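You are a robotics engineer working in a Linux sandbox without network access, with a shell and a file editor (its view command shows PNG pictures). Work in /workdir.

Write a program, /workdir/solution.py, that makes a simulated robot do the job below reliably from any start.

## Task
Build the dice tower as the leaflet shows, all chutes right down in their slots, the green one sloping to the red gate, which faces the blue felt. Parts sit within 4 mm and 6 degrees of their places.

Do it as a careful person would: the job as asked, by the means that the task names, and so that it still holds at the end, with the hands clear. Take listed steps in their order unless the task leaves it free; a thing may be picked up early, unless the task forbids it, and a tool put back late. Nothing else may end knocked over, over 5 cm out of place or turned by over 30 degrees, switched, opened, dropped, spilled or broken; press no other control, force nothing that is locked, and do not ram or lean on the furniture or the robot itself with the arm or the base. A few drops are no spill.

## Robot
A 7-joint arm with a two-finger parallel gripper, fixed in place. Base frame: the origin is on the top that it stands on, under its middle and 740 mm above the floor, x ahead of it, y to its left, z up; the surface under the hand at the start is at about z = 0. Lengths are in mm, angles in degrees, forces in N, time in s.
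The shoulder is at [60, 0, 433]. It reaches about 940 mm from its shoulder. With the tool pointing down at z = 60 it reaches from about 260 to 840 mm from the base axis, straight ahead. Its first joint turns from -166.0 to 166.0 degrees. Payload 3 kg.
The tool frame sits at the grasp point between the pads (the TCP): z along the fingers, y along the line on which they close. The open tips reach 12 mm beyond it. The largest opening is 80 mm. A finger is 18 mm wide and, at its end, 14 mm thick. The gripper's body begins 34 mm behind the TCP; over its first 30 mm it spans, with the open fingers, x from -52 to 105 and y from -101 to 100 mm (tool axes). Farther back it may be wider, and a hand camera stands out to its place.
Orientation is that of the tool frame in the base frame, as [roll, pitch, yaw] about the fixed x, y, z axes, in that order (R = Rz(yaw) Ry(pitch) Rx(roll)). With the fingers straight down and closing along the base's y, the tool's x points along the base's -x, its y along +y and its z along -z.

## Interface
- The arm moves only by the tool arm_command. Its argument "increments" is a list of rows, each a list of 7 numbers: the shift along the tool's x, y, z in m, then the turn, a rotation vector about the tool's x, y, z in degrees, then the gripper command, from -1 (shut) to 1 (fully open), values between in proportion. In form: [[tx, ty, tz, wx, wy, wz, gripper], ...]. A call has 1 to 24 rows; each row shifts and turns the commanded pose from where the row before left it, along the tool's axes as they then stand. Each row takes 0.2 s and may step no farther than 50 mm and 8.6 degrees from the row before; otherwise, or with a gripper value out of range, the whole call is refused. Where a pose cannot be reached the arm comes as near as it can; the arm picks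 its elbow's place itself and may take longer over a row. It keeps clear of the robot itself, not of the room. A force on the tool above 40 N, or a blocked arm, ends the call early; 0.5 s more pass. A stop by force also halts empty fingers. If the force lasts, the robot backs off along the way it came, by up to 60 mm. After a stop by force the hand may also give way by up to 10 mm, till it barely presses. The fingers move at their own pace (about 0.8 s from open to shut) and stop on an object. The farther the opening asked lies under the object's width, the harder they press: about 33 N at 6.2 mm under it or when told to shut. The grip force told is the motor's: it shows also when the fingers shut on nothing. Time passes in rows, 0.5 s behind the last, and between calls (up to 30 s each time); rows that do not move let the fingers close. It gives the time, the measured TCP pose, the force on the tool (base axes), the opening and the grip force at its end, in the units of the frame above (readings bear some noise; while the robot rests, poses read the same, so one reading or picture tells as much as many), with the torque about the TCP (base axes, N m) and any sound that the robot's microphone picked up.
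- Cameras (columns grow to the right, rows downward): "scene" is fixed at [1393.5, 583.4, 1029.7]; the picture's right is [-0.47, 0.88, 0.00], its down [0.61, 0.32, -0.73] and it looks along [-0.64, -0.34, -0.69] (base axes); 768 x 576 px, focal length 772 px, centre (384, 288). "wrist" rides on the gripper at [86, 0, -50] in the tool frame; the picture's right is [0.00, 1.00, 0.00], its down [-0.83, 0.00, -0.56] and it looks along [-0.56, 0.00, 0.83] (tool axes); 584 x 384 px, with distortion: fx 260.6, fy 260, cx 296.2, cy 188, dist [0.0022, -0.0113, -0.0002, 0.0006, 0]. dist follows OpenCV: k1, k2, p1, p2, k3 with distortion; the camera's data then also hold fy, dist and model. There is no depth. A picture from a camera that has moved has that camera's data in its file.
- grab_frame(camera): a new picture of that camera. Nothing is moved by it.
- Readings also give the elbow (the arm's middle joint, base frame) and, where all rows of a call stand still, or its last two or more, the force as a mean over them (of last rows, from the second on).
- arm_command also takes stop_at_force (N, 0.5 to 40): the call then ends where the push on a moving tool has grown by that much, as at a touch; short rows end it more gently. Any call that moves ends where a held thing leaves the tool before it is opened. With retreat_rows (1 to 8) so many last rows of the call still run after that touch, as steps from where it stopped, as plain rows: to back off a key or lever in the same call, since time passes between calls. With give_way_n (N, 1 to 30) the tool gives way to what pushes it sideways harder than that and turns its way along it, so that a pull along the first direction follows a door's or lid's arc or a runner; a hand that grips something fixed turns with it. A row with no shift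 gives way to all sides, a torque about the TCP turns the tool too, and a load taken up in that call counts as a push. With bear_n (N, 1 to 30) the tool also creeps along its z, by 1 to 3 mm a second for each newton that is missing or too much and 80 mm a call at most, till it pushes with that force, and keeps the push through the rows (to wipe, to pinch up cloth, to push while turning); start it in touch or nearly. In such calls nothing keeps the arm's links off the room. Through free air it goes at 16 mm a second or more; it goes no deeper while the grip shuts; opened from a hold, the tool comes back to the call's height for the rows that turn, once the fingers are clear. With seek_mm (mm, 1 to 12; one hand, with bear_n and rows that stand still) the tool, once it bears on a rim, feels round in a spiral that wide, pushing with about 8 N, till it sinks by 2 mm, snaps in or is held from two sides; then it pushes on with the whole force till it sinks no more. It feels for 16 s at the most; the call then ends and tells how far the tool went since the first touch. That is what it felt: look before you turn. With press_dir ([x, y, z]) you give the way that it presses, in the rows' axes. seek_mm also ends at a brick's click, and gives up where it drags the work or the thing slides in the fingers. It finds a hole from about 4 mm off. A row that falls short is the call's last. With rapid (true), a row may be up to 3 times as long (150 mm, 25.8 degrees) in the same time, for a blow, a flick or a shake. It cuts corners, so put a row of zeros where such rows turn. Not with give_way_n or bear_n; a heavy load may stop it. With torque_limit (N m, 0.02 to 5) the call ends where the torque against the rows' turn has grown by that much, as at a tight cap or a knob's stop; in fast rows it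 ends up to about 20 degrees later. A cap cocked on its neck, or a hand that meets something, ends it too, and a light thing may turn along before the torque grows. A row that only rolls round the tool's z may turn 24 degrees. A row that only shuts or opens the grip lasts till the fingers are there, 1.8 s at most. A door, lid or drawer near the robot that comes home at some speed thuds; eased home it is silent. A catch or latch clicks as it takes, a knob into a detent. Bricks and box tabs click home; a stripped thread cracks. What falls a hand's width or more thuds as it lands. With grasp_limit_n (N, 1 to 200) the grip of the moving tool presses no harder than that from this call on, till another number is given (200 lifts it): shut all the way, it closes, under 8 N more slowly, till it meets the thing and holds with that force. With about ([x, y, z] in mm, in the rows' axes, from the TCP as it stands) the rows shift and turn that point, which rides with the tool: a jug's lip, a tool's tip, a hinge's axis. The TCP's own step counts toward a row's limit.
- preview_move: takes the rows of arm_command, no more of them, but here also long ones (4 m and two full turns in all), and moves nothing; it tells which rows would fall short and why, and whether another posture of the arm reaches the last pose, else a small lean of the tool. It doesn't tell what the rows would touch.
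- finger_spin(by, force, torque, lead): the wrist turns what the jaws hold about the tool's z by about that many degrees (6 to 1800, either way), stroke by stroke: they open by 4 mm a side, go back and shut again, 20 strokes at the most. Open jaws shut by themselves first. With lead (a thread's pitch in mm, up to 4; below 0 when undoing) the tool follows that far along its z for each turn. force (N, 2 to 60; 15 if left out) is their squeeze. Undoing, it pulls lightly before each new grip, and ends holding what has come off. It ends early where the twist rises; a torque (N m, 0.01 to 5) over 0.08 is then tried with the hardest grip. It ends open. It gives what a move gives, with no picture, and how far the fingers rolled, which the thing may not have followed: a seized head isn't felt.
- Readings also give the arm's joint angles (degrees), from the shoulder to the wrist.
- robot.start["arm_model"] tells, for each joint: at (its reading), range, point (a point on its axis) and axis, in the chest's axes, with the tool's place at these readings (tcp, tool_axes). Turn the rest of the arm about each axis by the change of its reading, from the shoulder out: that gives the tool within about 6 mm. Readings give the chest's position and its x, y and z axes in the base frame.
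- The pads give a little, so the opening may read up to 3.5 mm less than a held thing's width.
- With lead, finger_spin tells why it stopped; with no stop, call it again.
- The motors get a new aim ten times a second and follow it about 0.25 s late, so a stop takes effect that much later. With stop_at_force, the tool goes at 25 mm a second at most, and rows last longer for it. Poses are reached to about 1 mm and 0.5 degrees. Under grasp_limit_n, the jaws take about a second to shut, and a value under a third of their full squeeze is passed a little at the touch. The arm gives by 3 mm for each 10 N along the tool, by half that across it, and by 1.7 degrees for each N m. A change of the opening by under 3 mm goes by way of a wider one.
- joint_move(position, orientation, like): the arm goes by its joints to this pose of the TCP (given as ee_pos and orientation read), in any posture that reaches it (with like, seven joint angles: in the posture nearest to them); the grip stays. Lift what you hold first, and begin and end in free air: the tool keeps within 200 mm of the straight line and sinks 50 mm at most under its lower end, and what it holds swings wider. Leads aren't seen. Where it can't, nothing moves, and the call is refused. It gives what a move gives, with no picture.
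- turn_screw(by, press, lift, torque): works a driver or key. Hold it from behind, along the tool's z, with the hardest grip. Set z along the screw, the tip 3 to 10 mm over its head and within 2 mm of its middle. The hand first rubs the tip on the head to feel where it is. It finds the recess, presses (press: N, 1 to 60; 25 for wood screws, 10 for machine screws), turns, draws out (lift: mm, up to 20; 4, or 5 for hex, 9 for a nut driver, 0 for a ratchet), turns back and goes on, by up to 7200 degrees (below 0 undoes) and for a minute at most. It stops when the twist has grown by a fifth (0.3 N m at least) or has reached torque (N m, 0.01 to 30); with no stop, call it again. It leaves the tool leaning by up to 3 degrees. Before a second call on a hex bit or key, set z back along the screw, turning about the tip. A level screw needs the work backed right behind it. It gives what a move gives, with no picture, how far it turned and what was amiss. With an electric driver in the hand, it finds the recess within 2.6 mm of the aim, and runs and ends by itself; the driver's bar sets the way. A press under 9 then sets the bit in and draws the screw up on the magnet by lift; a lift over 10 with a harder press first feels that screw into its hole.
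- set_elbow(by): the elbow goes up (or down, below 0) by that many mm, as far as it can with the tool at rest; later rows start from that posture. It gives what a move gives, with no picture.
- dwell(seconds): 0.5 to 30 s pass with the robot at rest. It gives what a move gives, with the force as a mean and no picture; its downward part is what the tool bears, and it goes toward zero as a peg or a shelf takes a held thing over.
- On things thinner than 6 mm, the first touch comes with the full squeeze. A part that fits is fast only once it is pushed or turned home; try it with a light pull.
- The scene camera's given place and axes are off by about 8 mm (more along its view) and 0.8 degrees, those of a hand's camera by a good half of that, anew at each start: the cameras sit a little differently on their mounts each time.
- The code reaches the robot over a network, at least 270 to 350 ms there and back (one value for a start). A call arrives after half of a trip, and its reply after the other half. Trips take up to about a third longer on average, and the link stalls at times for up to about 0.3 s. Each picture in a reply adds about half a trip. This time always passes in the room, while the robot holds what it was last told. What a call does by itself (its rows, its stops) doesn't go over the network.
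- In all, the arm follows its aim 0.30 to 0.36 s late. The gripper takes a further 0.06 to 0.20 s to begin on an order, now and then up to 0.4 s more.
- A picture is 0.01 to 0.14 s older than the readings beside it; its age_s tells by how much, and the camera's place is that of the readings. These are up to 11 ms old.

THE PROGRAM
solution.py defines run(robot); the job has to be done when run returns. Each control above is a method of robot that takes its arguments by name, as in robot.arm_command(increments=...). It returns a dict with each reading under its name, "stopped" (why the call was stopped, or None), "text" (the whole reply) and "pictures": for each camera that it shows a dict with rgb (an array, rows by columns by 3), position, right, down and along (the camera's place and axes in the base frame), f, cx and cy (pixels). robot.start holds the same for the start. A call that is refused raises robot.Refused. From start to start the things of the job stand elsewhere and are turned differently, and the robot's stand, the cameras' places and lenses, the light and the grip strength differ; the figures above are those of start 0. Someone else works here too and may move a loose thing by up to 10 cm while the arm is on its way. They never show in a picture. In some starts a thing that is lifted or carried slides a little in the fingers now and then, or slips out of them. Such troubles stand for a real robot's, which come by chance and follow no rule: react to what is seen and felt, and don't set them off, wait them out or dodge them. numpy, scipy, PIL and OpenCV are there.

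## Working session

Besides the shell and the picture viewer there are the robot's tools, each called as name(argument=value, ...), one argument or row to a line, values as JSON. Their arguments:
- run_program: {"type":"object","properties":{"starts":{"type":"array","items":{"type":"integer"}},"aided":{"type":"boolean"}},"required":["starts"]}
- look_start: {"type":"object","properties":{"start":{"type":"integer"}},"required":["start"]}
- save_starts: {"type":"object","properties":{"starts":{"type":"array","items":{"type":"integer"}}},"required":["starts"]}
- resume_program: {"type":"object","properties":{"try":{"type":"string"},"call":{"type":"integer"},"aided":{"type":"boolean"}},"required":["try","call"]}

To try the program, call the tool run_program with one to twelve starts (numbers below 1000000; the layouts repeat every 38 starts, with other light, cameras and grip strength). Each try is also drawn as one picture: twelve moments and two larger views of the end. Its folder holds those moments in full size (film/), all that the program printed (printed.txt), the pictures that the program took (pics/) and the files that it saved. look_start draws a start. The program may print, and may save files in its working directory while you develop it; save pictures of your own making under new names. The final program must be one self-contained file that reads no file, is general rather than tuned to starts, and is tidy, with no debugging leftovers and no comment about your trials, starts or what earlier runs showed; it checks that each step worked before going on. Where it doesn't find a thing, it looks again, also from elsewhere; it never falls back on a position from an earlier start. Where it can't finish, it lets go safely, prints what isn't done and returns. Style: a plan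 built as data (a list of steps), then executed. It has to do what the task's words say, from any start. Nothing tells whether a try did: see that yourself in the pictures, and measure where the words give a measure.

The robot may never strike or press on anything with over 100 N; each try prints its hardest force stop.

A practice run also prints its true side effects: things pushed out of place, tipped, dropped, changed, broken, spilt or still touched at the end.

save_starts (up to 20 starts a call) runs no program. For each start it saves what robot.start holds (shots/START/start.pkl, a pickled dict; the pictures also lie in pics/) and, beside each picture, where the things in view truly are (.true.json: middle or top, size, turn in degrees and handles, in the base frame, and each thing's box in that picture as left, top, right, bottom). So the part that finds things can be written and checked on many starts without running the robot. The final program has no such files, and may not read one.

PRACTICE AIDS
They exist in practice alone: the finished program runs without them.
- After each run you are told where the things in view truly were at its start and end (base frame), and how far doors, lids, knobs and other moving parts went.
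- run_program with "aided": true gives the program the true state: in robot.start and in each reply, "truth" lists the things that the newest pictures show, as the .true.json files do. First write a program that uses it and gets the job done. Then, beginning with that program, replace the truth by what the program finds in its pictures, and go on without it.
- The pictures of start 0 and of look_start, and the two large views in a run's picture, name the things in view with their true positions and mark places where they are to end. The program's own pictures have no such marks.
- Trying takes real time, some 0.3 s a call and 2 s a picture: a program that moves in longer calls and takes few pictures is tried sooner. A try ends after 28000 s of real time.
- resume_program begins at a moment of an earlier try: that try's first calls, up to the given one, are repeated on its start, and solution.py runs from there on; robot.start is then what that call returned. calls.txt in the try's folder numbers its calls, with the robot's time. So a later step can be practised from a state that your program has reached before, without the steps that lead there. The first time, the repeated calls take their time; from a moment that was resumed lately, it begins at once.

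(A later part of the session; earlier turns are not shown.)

```bash
cd /workdir && wc -l src/*.py && cat src/a_geom.py src/b_kin.py
```

```text
   98 src/a_geom.py
  107 src/b_kin.py
  138 src/c_plan.py
  150 src/d_kit.py
  367 src/e_vision.py
   82 src/f_hand.py
  268 src/g_room.py
  400 src/h_build.py
 1610 total
"""Builds the dice tower: side walls, three chutes, end walls, crown.

Lengths are in mm, angles in degrees, forces in N. Poses are 4 x 4 matrices in the base frame.
"""
import itertools
from collections import namedtuple

import cv2
import numpy as np
from scipy.optimize import least_squares
from scipy.sparse.csgraph import dijkstra
from scipy.spatial.transform import Rotation

# ------------------------------------------------------------------------------------ poses

X, Y, Z = np.eye(3)


def shift(x=0.0, y=0.0, z=0.0):
    pose = np.eye(4)
    pose[:3, 3] = x, y, z
    return pose


def spin(axis, angle):
    """Rotation matrices about a coordinate axis (0, 1 or 2), for any array of angles."""
    angle = np.radians(angle)
    out = np.zeros(np.shape(angle) + (3, 3))
    i, j = (axis + 1) % 3, (axis + 2) % 3
    out[..., axis, axis] = 1
    out[..., i, i] = out[..., j, j] = np.cos(angle)
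    out[..., j, i] = np.sin(angle)
    out[..., i, j] = -np.sin(angle)
    return out


def frame(rotation, position=(0, 0, 0)):
    pose = np.eye(4)
    pose[:3, :3], pose[:3, 3] = rotation, position
    return pose


def rx(angle):
    return frame(spin(0, angle))


def ry(angle):
    return frame(spin(1, angle))


def rz(angle):
    return frame(spin(2, angle))


def inv(pose):
    return frame(pose[:3, :3].T, -pose[:3, :3].T @ pose[:3, 3])


def apply(pose, points):
    return np.asarray(points, float) @ pose[:3, :3].T + pose[:3, 3]


def twist(vector):
    """The pose of a shift (first three numbers) and a rotation vector (last three)."""
    return frame(Rotation.from_rotvec(vector[3:], degrees=True).as_matrix(), vector[:3])


def untwist(pose):
    return np.r_[pose[:3, 3], Rotation.from_matrix(pose[:3, :3]).as_rotvec(degrees=True)]


def gap(a, b):
    """Distance and angle between two poses."""
    d = untwist(inv(a) @ b)
    return np.linalg.norm(d[:3]), np.linalg.norm(d[3:])


def between(a, b, share):
    return a @ twist(untwist(inv(a) @ b) * share)


def heading(vector):
    return np.degrees(np.arctan2(vector[1], vector[0]))


def level(pose, height=0.0):
    """The nearest pose that stands upright at a height."""
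    return shift(*pose[:2, 3], height) @ rz(heading(pose[:3, 0]))


def wrap(angle):
    return (angle + 180) % 360 - 180


def unit(vector):
    return vector / np.maximum(np.linalg.norm(vector, axis=-1, keepdims=True), 1e-9)


# ---------------------------------------------------------------------------------- the arm

SHOULDER = np.array([60.0, 0.0, 433.0])
UPPER_ARM = np.array([82.5, 0.0, 316.0])
FOREARM = np.array([-82.5, 0.0, 384.0])
WRIST_TO_TCP = np.array([-88.0, 0.0, 207.0])
JOINT_AXES = (2, 1, 2, 1, 2, 1, 2)
LOW = np.array([-164.0, -99, -164, 27, -164, -33, -209])
HIGH = np.array([164.0, 99, 164, 174, 164, 179, 119])

# Balls (x, y, z, radius) that cover the links, each in the frame of its link.
UPPER_BALLS = np.array([[0, 0, 130, 66], [10, 0, 210, 66], [82, 55, 316, 62], [82, -55, 316, 62]], float)
ELBOW_BALLS = np.array([[-60, 0, 70, 64], [-82, 0, 140, 60]], float)
FORE_BALLS = np.array([[0, 40, -170, 50], [0, 78, -90, 42], [0, 75, 0, 54], [0, 0, 0, 56]], float)
WRIST_BALLS = np.array([[-88, 0, 35, 48], [-88, 0, -5, 50], [-88, 0, -45, 48], [-44, 0, 0, 50]], float)
HAND_BALLS = np.array(
    [[0, y, z, r] for y in range(-84, 85, 21) for z, r in ((-53, 19), (-75, 22), (-98, 24))]
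    + [[-41, y, z, 13] for y in (-7, 7) for z in (-57, -77)]
    + [[92, 0, -66, 20], [65, 0, -85, 10], [42, 0, -93, 10], [0, 0, -137, 47],
       [-18, -68, -137, 26], [18, -68, -137, 26], [0, 75, -127, 14]], float)


def chain(q):
    """Rotation and origin of the upper arm, forearm, wrist, tool and elbow for joint angles (n, 7)."""
    turns = [spin(axis, q[:, i]) for i, axis in enumerate(JOINT_AXES)]
    upper = turns[0] @ turns[1] @ turns[2]
    fore = upper @ turns[3]
    wrist = fore @ turns[4] @ turns[5]
    elbow_at = SHOULDER + upper @ UPPER_ARM
    wrist_at = elbow_at + fore @ FOREARM
    return ((upper, np.broadcast_to(SHOULDER, elbow_at.shape)), (fore @ turns[4], wrist_at),
            (wrist, wrist_at), (wrist @ turns[6], wrist_at + wrist @ WRIST_TO_TCP), (fore, elbow_at))


def tool_pose(q):
    rotation, position = chain(np.array([q], float))[3]
    return frame(rotation[0], position[0])


def postures(pose, step=4.0):
    """Joint angles (n, 7) that reach a tool pose, sampled along the last joint."""
    q7 = np.arange(LOW[6], HIGH[6], step)
    wrist = pose[:3, :3] @ spin(2, -q7)
    back = np.einsum("nji,nj->ni", wrist, SHOULDER - pose[:3, 3] + wrist @ WRIST_TO_TCP)
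    a, b = np.linalg.norm(UPPER_ARM), np.linalg.norm(FOREARM)
    cosine = ((back ** 2).sum(1) - a * a - b * b) / (2 * a * b)
    bend = np.degrees(np.arctan2(UPPER_ARM[0], UPPER_ARM[2]) - np.arctan2(FOREARM[0], FOREARM[2]))
    q4 = bend + np.degrees(np.arccos(np.clip(cosine, -1, 1)))
    u = -FOREARM - spin(1, -q4) @ UPPER_ARM
    sine = -back[:, 1] / u[:, 0]
    keep = (np.abs(cosine) < 1) & (np.abs(sine) < 1)
    q7, q4, wrist, back, u, sine = (v[keep] for v in (q7, q4, wrist, back, u, sine))
    found = []
    for q5 in (np.degrees(np.arcsin(sine)), wrap(180 - np.degrees(np.arcsin(sine)))):
        q6 = np.degrees(np.arctan2(u[:, 0] * np.cos(np.radians(q5)), u[:, 2]) - np.arctan2(back[:, 0], back[:, 2]))
        q6 = wrap(q6 - 73) + 73
        upper = wrist @ spin(1, -q6) @ spin(2, -q5) @ spin(1, -q4)
        q1 = np.degrees(np.arctan2(upper[:, 1, 2], upper[:, 0, 2]))
        q2 = np.degrees(np.arccos(np.clip(upper[:, 2, 2], -1, 1)))
        q3 = np.degrees(np.arctan2(upper[:, 2, 1], -upper[:, 2, 0]))
        found.append(np.stack([q1, q2, q3, q4, q5, q6, q7], 1))
        found.append(np.stack([wrap(q1 + 180), -q2, wrap(q3 + 180), q4, q5, q6, q7], 1))
    found = np.concatenate(found)
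    return found[joint_room(found) > 0]


def joint_room(q):
    return np.minimum(q - LOW, HIGH - q).min(-1)


def track(q, pose, rounds=6):
    """Moves postures (n, 7) to a nearby tool pose by the least joint motion; also tells which arrive."""
    q = np.array(q, float)
    for _ in range(rounds):
        rotation, at = np.broadcast_to(np.eye(3), (len(q), 3, 3)), np.broadcast_to(SHOULDER, (len(q), 3))
        axes, points = [], []
        for i, axis in enumerate(JOINT_AXES):
            axes.append(rotation[:, :, axis])
            points.append(at)
            rotation = rotation @ spin(axis, q[:, i])
            at = at + rotation @ {2: UPPER_ARM, 3: FOREARM, 5: WRIST_TO_TCP}.get(i, np.zeros(3))
        axes, points = np.stack(axes, 2), np.stack(points, 2)
        jacobian = np.concatenate([np.cross(axes, at[:, :, None] - points, axis=1) / 300, axes], 1)
        miss = np.concatenate([(pose[:3, 3] - at) / 300,
                               Rotation.from_matrix(pose[:3, :3] @ rotation.transpose(0, 2, 1)).as_rotvec()], 1)
        if np.abs(miss).max() < 1e-3:
            break
        gain = np.linalg.solve(jacobian @ jacobian.transpose(0, 2, 1) + 1e-4 * np.eye(6), miss[..., None])
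        q += np.clip(np.degrees((jacobian.transpose(0, 2, 1) @ gain)[..., 0]), -20, 20)
    return q, np.abs(miss).max(1) < 4e-3


def place_balls(link, balls):
    rotation, at = link
    return np.einsum("nij,kj->nki", rotation, balls[:, :3]) + at[:, None]


def box_clearance(centres, radii, boxes):
    """Least distance of balls (n, k, 3) from boxes, each a pose and half sizes."""
    least = np.full(len(centres), 500.0)
    for pose, half in boxes:
        beyond = np.abs((centres - pose[:3, 3]) @ pose[:3, :3]) - half
        distance = np.linalg.norm(np.maximum(beyond, 0), axis=2) + np.minimum(beyond.max(2), 0)
        least = np.minimum(least, (distance - radii).min(1))
    return least
```

```bash
cd /workdir && cat src/c_plan.py src/d_kit.py
```

```text
# ------------------------------------------------------------------------- motion planning

TABLE = (shift(0, 0, -500), np.array([3000.0, 3000, 500]))
STAND = [(shift(-30, 50, 50), np.array([175.0, 175, 50])), (shift(-160, 175, 800), np.array([45.0, 45, 800]))]
COLUMN = (shift(45, 0, 250), np.array([85.0, 75, 250]))
NO_LOAD = np.zeros((0, 4))


def finger_balls(opening):
    return np.array([[0, side * (opening / 2 + out), z, radius] for side in (-1, 1)
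                     for out, z, radius in ((7, 2, 10), (14, -14, 11), (18, -28, 11))], float)


def clearance(q, boxes, load=NO_LOAD, hand_credit=0.0):
    """Least room between the surroundings and the arm with its load, for postures (n, 7)."""
    upper, fore, wrist, tool, elbow = chain(q)
    hand = np.concatenate([HAND_BALLS, load])
    arm = np.concatenate([place_balls(upper, UPPER_BALLS), place_balls(elbow, ELBOW_BALLS),
                          place_balls(fore, FORE_BALLS)], 1)
    end = np.concatenate([place_balls(wrist, WRIST_BALLS), place_balls(tool, hand)], 1)
    arm_radii = np.r_[UPPER_BALLS[:, 3], ELBOW_BALLS[:, 3], FORE_BALLS[:, 3]]
    end_radii = np.r_[WRIST_BALLS[:, 3], hand[:, 3] - hand_credit]
    fixed = [TABLE] + STAND
    own = np.linalg.norm(end[:, len(WRIST_BALLS):, None] - arm[:, None, :-2], axis=3)
    return np.min([box_clearance(arm, arm_radii, boxes + fixed),
                   box_clearance(end, end_radii, boxes + fixed + [COLUMN]),
                   (own - hand[:, 3, None] - arm_radii[:-2]).min((1, 2)) + 15, elbow[1][:, 2] - 330], 0)


def subdivide(path, mm, degrees):
    """The poses along a path at steps no larger than those given, without the first."""
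    out = []
    for a, b in zip(path, path[1:]):
        distance, angle = gap(a, b)
        count = max(1, int(np.ceil(max(distance / mm, angle / degrees))))
        out += [between(a, b, (i + 1) / count) for i in range(count)]
    return out


def rate(q, path, boxes, load=NO_LOAD):
    """How comfortably postures (n, 7) at a path's start get along it: 1 is easy, below 0 is not at all."""
    ease = np.ones(len(q))
    for pose in [path[0]] + subdivide(path, 35, 10):
        live = ease > 0
        if not live.any():
            break
        q = q.copy()
        moved, arrived = track(q[live], pose)
        arrived &= np.abs(moved - q[live]).max(1) < 30
        q[live] = moved
        here = np.minimum((joint_room(moved) - 1) / 18, (clearance(moved, boxes, load, 8) - 10) / 20)
        ease[live] = np.minimum(ease[live], np.where(arrived, here, -1))
    return ease


def worth(ease):
    """Ease counts for much where it is scarce, and for little where there is enough."""
    return np.minimum(ease, 0.5) + 0.15 * ease


def usable_postures(path, boxes, load=NO_LOAD, step=4.0):
    """The postures in which a path can be begun, with the ease of each and a cost for how twisted it is."""
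    q = postures(path[0], step)
    q = q[np.abs(q[:, 4]) < 125]
    ease = rate(q, path, boxes, load)
    q, ease = q[ease > 0], ease[ease > 0]
    return q, ease, (q[:, 2] ** 2 + q[:, 4] ** 2) / 300 ** 2


def best_posture(paths, boxes, near, load=NO_LOAD, step=4.0):
    """Of some paths, the handiest one from a given posture: its worth, its index and the posture to begin it in."""
    options = [(-np.inf, None, None)]
    for index, path in enumerate(paths):
        q, ease, strain = usable_postures(path, boxes, load, step)
        options += zip(worth(ease) - strain - np.linalg.norm(q - near, axis=1) / 900, itertools.repeat(index), q)
    return max(options, key=lambda option: option[0])


def stopovers(start, goal, count):
    """Postures that may serve on the way between two others: above either, and scattered in between."""
    rng = np.random.default_rng(count)
    ends = []
    for q in (start, goal):
        pose = tool_pose(q)
        inward = unit((SHOULDER - pose[:3, 3]) * [1, 1, 0]) * np.clip((np.hypot(*pose[:2, 3]) - 500) / 300, -0.5, 1)
        lifted = [q]
        for height in (40, 90, 150, 220):
            moved, arrived = track([lifted[-1]], shift(*height * (Z + inward)) @ pose)
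            lifted.append(moved[0] if arrived[0] else lifted[-1])
        ends.append(np.array(lifted[1:]))
    a, b = (end[rng.integers(0, 4, count)] for end in ends)
    scattered = a + (b - a) * rng.uniform(0, 1, (count, 1)) + rng.normal(0, 1, (count, 7)) * np.linspace(
        0, count / 4, count)[:, None]
    return np.concatenate([*ends, scattered])


def route(start, goal, boxes, load, margin):
    """Postures that lead from one posture to another by straight joint paths, or None; the tool's way is kept short."""
    for count in (0, 60, 160):
        nodes = stopovers(start, goal, count) if count else np.zeros((0, 7))
        nodes = np.r_[[start, goal], nodes[joint_room(nodes) > 3]]
        room = clearance(nodes, boxes, load)
        keep = (room > np.minimum(margin, room[:2].min() + 5)) | (np.arange(len(nodes)) < 2)
        nodes, allowed = nodes[keep], np.minimum(margin, room[keep] - 3)
        at = chain(nodes)[3][1]
        midway = chain(((nodes[:, None] + nodes) / 2).reshape(-1, 7))[3][1].reshape(len(nodes), -1, 3)
        length = np.linalg.norm(midway - at, axis=2)
        cost = 0.5 + np.linalg.norm(nodes[:, None] - nodes, axis=2) / 150 + (length + length.T) / 200
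        share, checked = np.linspace(0, 1, 40), set()
        for _ in range(400):
            total, before = dijkstra(cost, indices=1, return_predecessors=True)
            if np.isinf(total[0]):
                break
            way = [0]
            while way[-1] != 1:
                way.append(before[way[-1]])
            for i, j in set(zip(way, way[1:])) - checked:
                need = np.minimum(margin, np.minimum(allowed[i] + 100 * share, allowed[j] + 100 * share[::-1]))
                if (clearance(nodes[i] + (nodes[j] - nodes[i]) * share[:, None], boxes, load) < need).any():
                    cost[i, j] = cost[j, i] = np.inf
                    break
                checked.add((i, j))
            else:
                return list(nodes[way[1:]])
    return None


def short_legs(start, goal):
    """Splits a straight joint path till the tool stays close to a straight line on each piece."""
    share = np.linspace(0, 1, 15)[:, None]
    at = chain(start + (goal - start) * share)[3][1]
    bow = np.linalg.norm(at - at[0] - (at[-1] - at[0]) * share, axis=1).max()
    if bow < 130 and at[:, 2].min() > min(at[0, 2], at[-1, 2]) - 25:
        return [goal]
    middle = (start + goal) / 2
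    return short_legs(start, middle) + short_legs(middle, goal)


# ---------------------------------------------------------------------------------- the kit


class Shape:
    """A solid made of prisms: its faces, which hide things, and points along its edges."""

    def __init__(self, *prisms, step=3.0):
        self.faces, samples = [], []
        for rings, pose, low, high, drawn in prisms:
            rings = [np.array(ring, float) for ring in rings]
            axis = pose[:3, 2]

            def lift(ring, height):
                return apply(pose, np.c_[ring, np.full(len(ring), height)])

            self.faces += [([lift(r, low) for r in rings], -axis), ([lift(r, high) for r in rings], axis)]
            for index, ring in enumerate(rings):
                along = np.roll(ring, -1, 0) - ring
                area = (ring[:, 0] * along[:, 1] - ring[:, 1] * along[:, 0]).sum()
                sense = np.sign(area) * (1 if index == 0 else -1)
                out = unit(np.c_[along[:, 1], -along[:, 0], np.zeros(len(ring))]) @ pose[:3, :3].T * sense
                bottom, top = lift(ring, low), lift(ring, high)
                for i in range(len(ring)):
                    j = (i + 1) % len(ring)
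                    self.faces.append(([np.array([bottom[i], bottom[j], top[j], top[i]])], out[i]))
                    convex = np.cross(out[i], out[j]) @ axis * sense * np.linalg.det(pose[:3, :3]) > 0.5
                    for kind, a, b, other in (("low", bottom[i], bottom[j], -axis), ("high", top[i], top[j], axis),
                                              ("rib" if convex else "fold", bottom[j], top[j], out[j])):
                        length = np.linalg.norm(b - a)
                        if kind in drawn and length > 3:
                            count = max(2, round((length - 1.5) / step))
                            samples += [(a + unit(b - a) * (0.75 + (k + 0.5) * (length - 1.5) / count), unit(b - a),
                                         out[i], other) for k in range(count)]
        self.points, self.tangents, self.first_normal, self.second_normal = \
            np.array(samples, float).reshape(-1, 4, 3).transpose(1, 0, 2)
        corners = np.concatenate([rings[0] for rings, _ in self.faces])
        self.middle, self.half = (corners.max(0) + corners.min(0)) / 2, np.ptp(corners, axis=0) / 2

    def hides(self, eye, points):
        """Which points the solid hides from an eye, all in the solid's frame."""
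        rays = points - eye
        reach = np.linalg.norm(rays, axis=1)
        along = np.clip(((self.middle - eye) * rays).sum(1) / reach ** 2, 0, 1)
        near = np.flatnonzero(np.linalg.norm(eye + rays * along[:, None] - self.middle, axis=1)
                              < np.linalg.norm(self.half))
        hidden = np.zeros(len(points), bool)
        for rings, normal in self.faces if len(near) else ():
            height = (eye - rings[0][0]) @ normal
            if height <= 0:
                continue
            depth = (rings[0][0] - points[near]) @ normal
            behind = near[depth > 0.05]
            if not len(behind):
                continue
            hits = eye + rays[behind] * (height / (height + depth[depth > 0.05]))[:, None]
            u, v = np.delete(np.arange(3), np.abs(normal).argmax())
            a, b = np.concatenate(rings), np.concatenate([np.roll(r, -1, 0) for r in rings])
            hu, hv = hits[:, u, None], hits[:, v, None]
            spans = (a[:, v] > hv) != (b[:, v] > hv)
            slope = (b[:, u] - a[:, u]) / np.where(a[:, v] == b[:, v], 1, b[:, v] - a[:, v])
            hidden[behind] |= (spans & (hu < a[:, u] + (hv - a[:, v]) * slope)).sum(1) % 2 == 1
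        return hidden


def oblong(x0, x1, y0, y1):
    return [(x0, y0), (x1, y0), (x1, y1), (x0, y1)]


def slab(outline, low, high, *holes, drawn=("high",)):
    return [outline, *holes], np.eye(4), low, high, drawn


def inset(ring, depth):
    ring = np.array(ring, float)
    after = unit(np.roll(ring, -1, 0) - ring)
    before = np.roll(after, 1, 0)
    sense = np.sign((ring[:, 0] * np.roll(ring[:, 1], -1) - ring[:, 1] * np.roll(ring[:, 0], -1)).sum())
    return ring + depth * sense * (before + after)[:, ::-1] * [-1, 1] / (1 + (before * after).sum(1))[:, None]


def plate(outline, *holes):
    """An upright plate, x along its width and z up from its foot; rounded edges make it look a little smaller."""
    return [inset(outline, 0.45), *holes], rx(90), -2.35, 2.35, ("low", "high", "rib")


def tee(width, foot_width, foot, height):
    w, f = width / 2, foot_width / 2
    return [(-w, height), (-w, foot), (-f, foot), (-f, 0), (f, 0), (f, foot), (w, foot), (w, height)]


WALL_HEIGHT, TAB, SKIRT = 174.0, 20.0, 10.0
WALL_OFFSET = 30.8                         # from the tower's axis to the middle of each wall
TOWER = shift(-55, 0, 8)                   # foot of the tower in the base's frame; x points to the felt
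SLOT_WIDTH = 5.7
# The sloping slots of a side wall: x and z of the blind end, and the side that they open to.
SLOTS = {"low": (-0.6, 50.0, -1), "middle": (6.1, 101.9, 1), "top": (-6.1, 143.0, -1)}


def slot_frame(name):
    """The blind end of a slot in its wall's frame: z up the slot, x across the wall's thickness."""
    x, z, side = SLOTS[name]
    return shift(x, 0, z) @ ry(45 * side) @ rz(90)


def slot_outline(name):
    """Corners of a slot from its lower lip to the top of its lead-in."""
    x, z, side = SLOTS[name]
    half, run = SLOT_WIDTH / 2 * np.sqrt(0.5), 28 - side * x
    return [(28 * side, z + run - 2 * half), (x + side * half, z - half), (x - side * half, z + half),
            (22 * side, z + run - 6 + 2 * half), (28 * side, z + run + 2 * half + 2)]


def side_wall_outline():
    corners = tee(56, 40, TAB, WALL_HEIGHT)
    return (corners[:1] + slot_outline("top")[::-1] + slot_outline("low")[::-1] + corners[1:7]
            + slot_outline("middle") + corners[7:])


def base_shape():
    cx, w = TOWER[0, 3], 3.15
    slots = [oblong(cx - 20.5, cx + 20.5, s * WALL_OFFSET - w, s * WALL_OFFSET + w) for s in (-1, 1)]
    slots += [oblong(cx + s * WALL_OFFSET - w, cx + s * WALL_OFFSET + w, -25.5, 25.5) for s in (-1, 1)]
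    return Shape(slab(oblong(-104.7, 104.7, -49.7, 49.7), 0, 27.5, oblong(-10.2, 99.1, -44.1, 44.1), *slots), step=4)


def crown_shape():
    spans = ((-38.7, -27.6), (-12.8, 12.8), (27.6, 38.7))
    outline = oblong(-38.7, 38.7, -38.7, 38.7)
    merlons = [slab(oblong(*sx, *sy), 20, 29.8, drawn=("high", "rib"))
               for sx, sy in itertools.product(spans, spans) if not sx == sy == spans[1]]
    return Shape(slab(outline, SKIRT, 19.8, oblong(-27.6, 27.6, -27.6, 27.6), drawn=("rib",)),
                 slab(outline, 0, SKIRT, oblong(-34, 34, -34, 34), drawn=("rib",)), *merlons, step=4)


GATE = [(-17, 20.5), (17, 20.5)] + [(17 * np.cos(a), 46 + 17 * np.sin(a)) for a in np.linspace(0, np.pi, 9)]
SIDE_WALL = Shape(plate(side_wall_outline()))
RED_WALL = Shape(plate(tee(66, 50, TAB, WALL_HEIGHT), GATE))
BLUE_WALL = Shape(plate(tee(66, 50, TAB, WALL_HEIGHT)))
LONG_CHUTE = Shape(plate(tee(74, 55, 34, 68)), step=2)
SHORT_CHUTE = Shape(plate(tee(74, 55, 14, 41)), step=2)
BASE = base_shape()
CROWN = crown_shape()
TRAY_FLOOR = 8.4
TRAY_RIM = slab(oblong(-125, 125, -130, 130), 0, 12, oblong(-120, 120, -125, 125))
CHUTE_TRAY = Shape(TRAY_RIM, slab(oblong(19, 91, -78, 88), 8, 18), slab(oblong(-87, -23, -78, 18), 8, 26), step=8)
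WALL_TRAY = Shape(TRAY_RIM, slab(oblong(-92, -18, -78, 18), 8, 26), step=8)
BOARD = shift(0, -96, 0) @ rx(-27)          # the leaflet's sheet in the leaflet's frame
LEAFLET = Shape(([oblong(-210, 210, 0, 297)], BOARD @ rx(90), -3, 0, ("high",)), step=12)
```

```bash
cd /workdir && cat src/e_vision.py
```

```text
# --------------------------------------------------------------------------------- pictures

MOUNT = shift(86.1, 0, -50.2) @ ry(-34.2) @ rz(90)      # the wrist camera's nominal place on the tool


def ramp(value, low, high):
    return np.clip((value - low) / (high - low), 0, 1)


def log_colour(rgb):
    """Log brightness, and log red and blue against green."""
    logs = np.log(cv2.GaussianBlur(rgb, (0, 0), 0.7) + 6)
    return np.stack([logs.mean(2), logs[..., 0] - logs[..., 1], logs[..., 2] - logs[..., 1]], 2)


def table_colour(rgb):
    colour = log_colour(rgb).reshape(-1, 3)
    warm = colour[:, 1] - colour[:, 2]
    bright = colour[:, 0] > np.percentile(colour[:, 0], 30)
    return np.median(colour[bright & (warm > 0.28) & (warm < 0.7)], 0)


class Picture:
    """A picture with its camera. `tool` is the tool's pose, for pictures from the wrist."""

    def __init__(self, data, correction, q, opening, on_wrist, white=None):
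        self.rgb = np.asarray(data["rgb"], np.float32)
        axes = Rotation.from_matrix(np.array([data["right"], data["down"], data["along"]]).T).as_matrix()
        self.given = frame(axes, data["position"])
        self.correction, self.q, self.opening = correction, q, opening
        self.tool = self.given @ inv(MOUNT) if on_wrist else None
        self.focal = np.array([data["f"], data.get("fy", data["f"])])
        self.centre = np.array([data["cx"], data["cy"]]) - 0.5
        self.lens = data.get("dist", np.zeros(5))
        self.white = table_colour(self.rgb) if white is None else white
        self.free = self.unobstructed()
        self.maps = None

    @property
    def pose(self):
        return self.given @ self.correction

    def project(self, points):
        local = (points - self.pose[:3, 3]) @ self.pose[:3, :3]
        x, y = (np.clip(local[..., i] / np.maximum(local[..., 2], 1), -2, 2) for i in (0, 1))
        k1, k2, p1, p2, k3 = self.lens
        r2 = x * x + y * y
        scale = 1 + r2 * (k1 + r2 * (k2 + r2 * k3))
        bent = np.stack([x * scale + 2 * p1 * x * y + p2 * (r2 + 2 * x * x),
                         y * scale + p1 * (r2 + 2 * y * y) + 2 * p2 * x * y], -1)
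        return np.where(local[..., 2:] > 1, bent * self.focal + self.centre, -99)

    def unobstructed(self):
        """1 where the picture shows the room, 0 on the robot and along the border."""
        free = np.zeros(self.rgb.shape[:2], np.uint8)
        free[3:-3, 3:-3] = 1
        if self.tool is not None:
            for side, sections in itertools.product((-1, 1), (((10, -1, 15), (-11, -1, 15)),
                                                               ((-9, 4, 16), (-27, 10, 28), (-45, 10, 28)))):
                corners = [(x, side * (self.opening / 2 + y), z) for z, *ys in sections for y in ys for x in (-11, 11)]
                hull = cv2.convexHull(self.project(apply(self.tool, corners)).round().astype(np.int32))
                cv2.fillConvexPoly(free, hull, 0)
            return free
        upper, fore, wrist, tool, elbow = chain(np.array([self.q]))
        column = (np.eye(3)[None], SHOULDER[None] * [1, 1, 0])
        for link, balls in ((upper, UPPER_BALLS), (elbow, ELBOW_BALLS), (fore, FORE_BALLS), (wrist, WRIST_BALLS),
                            (tool, np.r_[HAND_BALLS, finger_balls(self.opening)]),
                            (column, np.array([[0, 0, z, 80.0] for z in range(150, 500, 70)]))):
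            centres = place_balls(link, balls)[0]
            depths = np.maximum((centres - self.pose[:3, 3]) @ self.pose[:3, 2], 50)
            for at, radius in zip(self.project(centres), (balls[:, 3] + 18) * self.focal[0] / depths):
                cv2.circle(free, tuple(int(v) for v in at), int(radius), 0, -1)
        return free

    def index(self, pixels):
        height, width = self.free.shape
        return (np.clip(pixels[..., 1] + 0.5, 0, height - 1).astype(int),
                np.clip(pixels[..., 0] + 0.5, 0, width - 1).astype(int))

    def colours(self):
        """How well each pixel fits each name in COLOURS, judged against the table's wood."""
        if self.maps is None:
            light, red, blue = np.moveaxis(log_colour(self.rgb) - self.white + [0, 0.16, -0.25], 2, 0)
            neutral = 1 - ramp(np.abs(red - blue), 0.2, 0.32)
            maps = {"blue": ramp(blue - red, 0.3, 0.5), "green": ramp(np.minimum(-red, 0.1 - blue), 0.1, 0.25),
                    "yellow": ramp(-blue, 0.45, 0.65) * ramp(red, -0.1, 0.05) * (1 - ramp(red, 0.4, 0.55)),
                    "red": ramp(red + 0.4 * blue, 0.3, 0.5)}
            neutral = neutral * (1 - maps["green"])
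            maps["wood"] = ramp(red - blue, 0.16, 0.3) * (1 - maps["yellow"]) * (1 - maps["red"])
            maps["brown"] = maps["wood"] * ramp(red, 0.17, 0.24)
            maps["table"] = maps["wood"] - maps["brown"]
            around = cv2.blur(light, (25, 25))
            maps["grey"] = neutral * (1 - ramp(light, -0.25, 0.05))
            maps["white"] = neutral * ramp(light, -0.35, 0.05)
            maps["stone"] = neutral * np.maximum(ramp(light, -0.3, 0), ramp(light - around, 0.05, 0.25))
            maps["dark"] = ramp(cv2.blur(light, (11, 11)) - light, 0.02, 0.2)
            maps["ground"] = np.maximum(maps["wood"], maps["grey"] * ramp(blue - red, 0.02, 0.08))
            self.maps = np.stack([maps[name] for name in COLOURS]).astype(np.float32)
        return self.maps


# ------------------------------------------------------------- finding things by their colours

COLOURS = ("blue", "green", "yellow", "red", "wood", "brown", "table", "grey", "white", "stone", "dark", "ground")


def grid(xs, ys, zs):
    return np.array(list(itertools.product(*(np.atleast_1d(v) for v in (xs, ys, zs)))), float)


def border(x, y, z, count=5):
    """Points round a rectangle of given half sizes."""
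    share = np.linspace(-0.85, 0.85, count)
    return np.r_[grid(share * x, (-y, y), z), grid((-x, x), share * y, z)]


class Sign:
    """How a thing looks: groups of (colour, weight, points). A weight below 0 speaks against it there.

    The first point of the first group also serves to pick the places worth trying.
    """

    def __init__(self, *groups, turns=360):
        self.turns = turns
        self.key = COLOURS.index(groups[0][0]), groups[0][2][0]
        self.points = np.concatenate([points for _, _, points in groups])
        self.colours = np.concatenate([[COLOURS.index(name)] * len(points) for name, _, points in groups])
        self.weights = np.concatenate([[weight / len(points)] * len(points) for _, weight, points in groups])

    def match(self, places, pictures):
        """For places (x, y, z, yaw): how well the pictures agree, 0 to 1; what none shows counts for little."""
        out = []
        for part in np.array_split(places, 1 + len(places) // 2000):
            points = np.einsum("nij,kj->nki", spin(2, part[:, 3]), self.points) + part[:, None, :3]
            total, seen = 0.0, 0.0
            for picture in pictures:
                at = picture.index(picture.project(points))
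                value = picture.colours()[(self.colours, *at)]
                total = total + np.where(self.weights < 0, 1 - value, value) * picture.free[at]
                seen = seen + picture.free[at]
            agreement = np.where(seen > 0, total / np.maximum(seen, 1), np.where(self.weights < 0, 0.6, 0.3))
            out.append(agreement @ np.abs(self.weights) / np.abs(self.weights).sum())
        return np.concatenate(out)

    def spot(self, pictures, around, radius, levels=(0.0,), step=10.0, allowed=None):
        """The pose within a radius of a place that fits the pictures best, and how well."""
        colour, key = self.key
        span = np.arange(-radius, radius + 1, step)
        cells = grid(around[0] + span, around[1] + span, levels[0] + key[2])
        strength = 0
        for picture in pictures:
            at = picture.index(picture.project(cells))
            strength = np.maximum(strength, cv2.dilate(picture.colours()[colour], np.ones((5, 5)))[at] * picture.free[at])
        cells = cells[strength > 0.5]
        cells = cells[::1 + len(cells) // 1500]
        yaws = np.arange(0, self.turns, 7.5)
        places = np.c_[np.repeat(cells, len(yaws), 0), np.tile(yaws, len(cells))]
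        places[:, :3] -= spin(2, places[:, 3]) @ key
        if allowed is not None:
            places = places[allowed(places)]
        if not len(places):
            return None, 0.0
        rng = np.random.default_rng(0)
        for spread in (0.6, 0.35, 0.2, 0.1):
            best = places[np.argsort(-self.match(places, pictures))[:40]]
            places = np.repeat(best, 25, 0) + rng.normal(0, spread, (len(best) * 25, 4)) * [step, step, 0, 7.5]
            places[:, 2] = rng.choice(levels, len(places))
            places = np.r_[best, places]
        quality = self.match(places, pictures)
        best = places[quality.argmax()]
        return shift(*best[:3]) @ rz(best[3]), quality.max()


def span(half, count):
    return np.linspace(-half, half, count)


def on_board(xs, heights):
    return apply(BOARD, grid(xs, 0, heights))


SIGNS = {
    "leaflet": Sign(("blue", 1, on_board((130, 102, 158), (68, 46, 90))),
                    ("white", 2, np.r_[on_board(span(200, 9), (6, 287)), on_board((-203, 203), span(130, 7) + 148)]),
                    ("white", 1, on_board(span(180, 6), span(110, 4) + 148)),
                    ("yellow", 0.3, on_board(55 + span(8, 2), 68 + span(10, 2))),
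                    ("white", -2, np.r_[on_board(span(200, 7), 312), on_board((-224, 224), span(130, 6) + 148)]),
                    ("wood", 1, grid(span(200, 9), -108, 0))),
    "base": Sign(("blue", 3, grid((45, 1, 23, 67, 89), (0, -34, -17, 17, 34), 10)),
                 ("brown", 2, np.r_[border(42, 45, 28), grid(span(15, 2), span(15, 2), 28)] + TOWER[:3, 3] * X),
                 ("wood", 1, np.r_[grid(45 + span(50, 6), (-48, 48), 28), grid(103, span(40, 4), 28)]),
                 ("dark", 1, np.r_[grid(span(15, 4), (-31, 31), 27), grid((-31, 31), span(20, 4), 27)] - 55 * X),
                 ("table", 1.5, border(116, 61, 14, 7))),
    "chute tray": Sign(("green", 1.5, grid((55, 27, 41, 69, 83), 75, (58, 48, 68))),
                       ("yellow", 2, grid(55 + span(30, 5), (5, -65), (30, 42))),
                       ("wood", 1, grid(55 + span(22, 3), (40, -30), 18)),
                       ("grey", 1.5, border(108, 113, 8)), ("wood", 1.5, border(136, 141, 4))),
    "wall tray": Sign(("red", 2, grid((-55, -81, -29), -65, (100, 80, 155, 175))),
                      ("blue", 1.5, grid(-55 + span(26, 4), 5, (100, 155, 165, 175))),
                      ("grey", 1.5, border(108, 113, 8)), ("wood", 1.5, border(136, 141, 4))),
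    "crown": Sign(("stone", 3, np.r_[grid(33.5, 0, 27), border(33.5, 33.5, 27, 7), grid((-33, 33), (-33, 33), 29)]),
                  ("stone", -1.5, grid(span(13, 3), span(13, 3), 16)),
                  ("stone", -2, border(51, 51, 16)), ("ground", 1, border(58, 58, 8)), turns=90),
}


# ---------------------------------------------------------------- measuring things by their edges


class Thing:
    """A solid in the room. While it is held, its pose is given in the tool's frame."""

    def __init__(self, name, shape, pose=None, held=False):
        self.name, self.shape, self.pose, self.held = name, shape, pose, held

    def seen_at(self, picture):
        if not self.held:
            return self.pose
        return (tool_pose(picture.q) if picture.tool is None else picture.tool) @ self.pose

    def box(self, margin=0.0):
        return self.pose @ shift(*self.shape.middle), self.shape.half + margin


Edges = namedtuple("Edges", "offsets strengths by_thing by_camera pixels normals")


def find_edges(picture, thing, others, pivot, reach):
    """Looks across a thing's visible edges for steps in colour, up to `reach` pixels to either side."""
    shape, pose, camera = thing.shape, thing.seen_at(picture), picture.pose
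    eye = apply(inv(pose), camera[:3, 3])
    sight = unit(eye - shape.points)
    facing = np.stack([(sight * shape.first_normal).sum(1), (sight * shape.second_normal).sum(1)])
    points = apply(pose, shape.points)
    pixels = picture.project(points)
    tangents = picture.project(points + shape.tangents @ pose[:3, :3].T * 0.5) - pixels
    scale = picture.focal[0] / np.linalg.norm(eye - shape.points, axis=1)
    sliver = (facing.min(0) > 0) & (facing.min(0) * 5 * scale < 2)
    keep = np.flatnonzero((facing.max(0) > 0) & ~sliver & (picture.free[picture.index(pixels)] > 0)
                          & (np.linalg.norm(tangents, axis=1) > 0.12 * scale))
    for other in [thing] + [o for o in others if o is not thing and o.pose is not None]:
        to_other = inv(other.seen_at(picture))
        keep = keep[~other.shape.hides(apply(to_other, camera[:3, 3]), apply(to_other, points[keep]))]
    if not len(keep):
        return None
    points, pixels, tangents = points[keep], pixels[keep], unit(tangents[keep])
    normals = np.c_[-tangents[:, 1], tangents[:, 0]]

    across = np.arange(-reach - 1, reach + 1.01, 0.5)
    at = (pixels[:, None, None] + across[:, None, None] * normals[:, None, None]
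          + np.array([-1.2, 0, 1.2])[:, None] * tangents[:, None, None]).astype(np.float32)
    flat = at.reshape(len(keep), -1, 2)
    profile = cv2.remap(picture.rgb, flat[..., 0], flat[..., 1], cv2.INTER_CUBIC, borderMode=cv2.BORDER_REPLICATE)
    profile = profile.reshape(len(keep), len(across), 3, 3).mean(2)
    step = np.linalg.norm(profile[:, 2:] - profile[:, :-2], axis=2)
    before, here, after = step[:, :-2], step[:, 1:-1], step[:, 2:]
    offsets = across[2:-2] + 0.25 * (before - after) / np.minimum(before - 2 * here + after, -1e-6)
    contrast = here / (profile[:, 2:-2].mean(2) + 40)
    strengths = contrast ** 2 / (contrast ** 2 + 0.07 ** 2) * ((here >= before) & (here > after))
    strengths *= picture.free[picture.index(at[:, 2:-2, 1])]
    order = np.argsort(-strengths, axis=1)[:, :int(2 + reach / 2)]
    offsets, strengths = np.take_along_axis(offsets, order, 1), np.take_along_axis(strengths, order, 1)

    local = apply(inv(camera), points)
    slope = np.c_[normals * picture.focal, -(normals * picture.focal * local[:, :2]).sum(1) / local[:, 2]] / local[:, 2:]
    own = slope @ camera[:3, :3].T @ pose[:3, :3]
    return Edges(np.where(strengths > 0, offsets, 99), strengths,
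                 np.c_[own, np.radians(np.cross(shape.points[keep] - pivot, own))],
                 -np.c_[slope, np.radians(np.cross(local, slope))], pixels, normals)


def gather(pictures, thing, others, pivot, reach):
    found = [e for e in (find_edges(p, thing, others, pivot, reach) for p in pictures) if e is not None]
    return Edges(*map(np.concatenate, zip(*found))) if found else None


def agreement(edges, moves, width):
    """How well the steps found agree with edges moved by so many pixels (rows: proposals)."""
    table = np.arange(-64, 64.01, 0.25)
    value = (edges.strengths[:, None] * np.exp(-0.5 * ((table[:, None] - edges.offsets[:, None]) / width) ** 2)).max(2)
    column = np.clip((moves + 64.125) * 4, 0, len(table) - 1).astype(int)
    return value[np.arange(len(value)), column].mean(1)


def search(edges, doubt):
    """The change of pose, within the doubt about it, that lays most edges on steps."""
    rng = np.random.default_rng(0)
    pick = rng.permutation(len(edges.offsets))[:500]
    edges = Edges(*(field[pick] for field in edges))
    tries = np.r_[np.zeros((1, 6)), rng.normal(0, 1.2, (5000, 6))]
    size = np.sqrt(np.mean((edges.by_thing * doubt) ** 2, 0)) + 1e-6
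    for width in (2.2, 1.5, 1.0, 0.7, 0.6):
        value = agreement(edges, tries * doubt @ edges.by_thing.T, width) - 0.002 * (tries ** 2).sum(1)
        best = tries[np.argsort(-value)[:40]]
        tries = np.r_[best, np.repeat(best, 50, 0) + rng.normal(0, 1, (2000, 6)) * np.minimum(0.5, 0.5 * width / size)]
    return best[0] * doubt


def nearest_steps(edges, moves, width):
    """For each edge point: the miss to its likeliest step, and the weight that it deserves."""
    miss = edges.offsets - moves[:, None]
    weight = edges.strengths / (1 + (miss / width) ** 2) ** 2
    best = weight.argmax(1)[:, None]
    return np.take_along_axis(miss, best, 1)[:, 0], np.take_along_axis(weight, best, 1)[:, 0]


Fit = namedtuple("Fit", "quality count moved spread")


def fit(pictures, thing, others, doubt, pivot=(0, 0, 0)):
    """Moves a thing to where its edges are seen; `doubt` is how far off it may be along and round its axes."""
    doubt, pivot = np.array(doubt, float) + 1e-4, np.array(pivot, float)
    start, total = thing.pose @ shift(*pivot), np.zeros(6)
    edges = gather(pictures, thing, others, pivot, 2)
    if edges is None:
        return Fit(0.0, 0, total, doubt)
    reach = np.percentile(np.linalg.norm(edges.by_thing * doubt, axis=1), 90) * 2.5
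    for rounds in ((min(reach, 40), 6) if reach > 12 else (reach,) if reach > 1.5 else ()):
        edges = gather(pictures, thing, others, pivot, int(rounds + 2))
        if edges is not None:
            total += search(edges, doubt * min(1, rounds / reach))
            thing.pose = start @ twist(total) @ shift(*-pivot)
    for width in (1.2, 0.8):
        edges = gather(pictures, thing, others, pivot, 4)
        if edges is None:
            return Fit(0.0, 0, total, doubt)
        change = np.zeros(6)
        for _ in range(8):
            miss, weight = nearest_steps(edges, edges.by_thing @ change, width)
            information = edges.by_thing.T * weight @ edges.by_thing + np.diag(doubt ** -2)
            change += np.linalg.solve(information, edges.by_thing.T @ (weight * miss) - (total + change) / doubt ** 2)
        total += change
        thing.pose = start @ twist(total) @ shift(*-pivot)
    quality = agreement(edges, (edges.by_thing @ change)[None], 0.8)[0]
    return Fit(quality, len(miss), total, np.sqrt(np.diag(np.linalg.inv(information))))


def calibrate(pictures, thing, correction):
    """Finds the camera's true place on its mount, together with a thing that stands on the table."""
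    doubt = np.array([6, 6, 9, 0.6, 0.6, 0.6, 30, 30, 0.02, 0.005, 0.005, 10])
    rough = []
    for picture in pictures:
        single = Thing(thing.name, thing.shape, thing.pose)
        fit([picture], single, [], (7, 7, 7, 0.4, 0.4, 2))
        rough.append(inv(picture.pose) @ single.pose)

    def mismatch(x):
        place = thing.pose @ twist(x[6:])
        return np.r_[np.concatenate([untwist(inv(place) @ p.given @ twist(x[:6]) @ seen) * [1, 1, 1, 2, 2, 2]
                                     for p, seen in zip(pictures, rough)]), 0.5 * x / doubt]

    x = least_squares(mismatch, np.zeros(12), loss="soft_l1").x
    correction[:] = twist(x[:6])
    thing.pose = thing.pose @ shift(x[6], x[7]) @ rz(x[11])
    for width in (2.0, 1.2, 0.8, 0.8):
        edges = gather(pictures, thing, [], np.zeros(3), 5)
        slopes = np.c_[edges.by_camera, edges.by_thing]
        known, change = np.r_[untwist(correction), np.zeros(6)], np.zeros(12)
        for _ in range(8):
            miss, weight = nearest_steps(edges, slopes @ change, width)
            change += np.linalg.solve(slopes.T * weight @ slopes + np.diag(doubt ** -2),
                                      slopes.T @ (weight * miss) - (known + change) / doubt ** 2)
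        correction[:] = correction @ twist(change[:6])
        thing.pose = thing.pose @ shift(*change[6:8]) @ rz(change[11])
    return [fit([p], Thing(thing.name, thing.shape, thing.pose), [], np.zeros(6)).quality for p in pictures]
```

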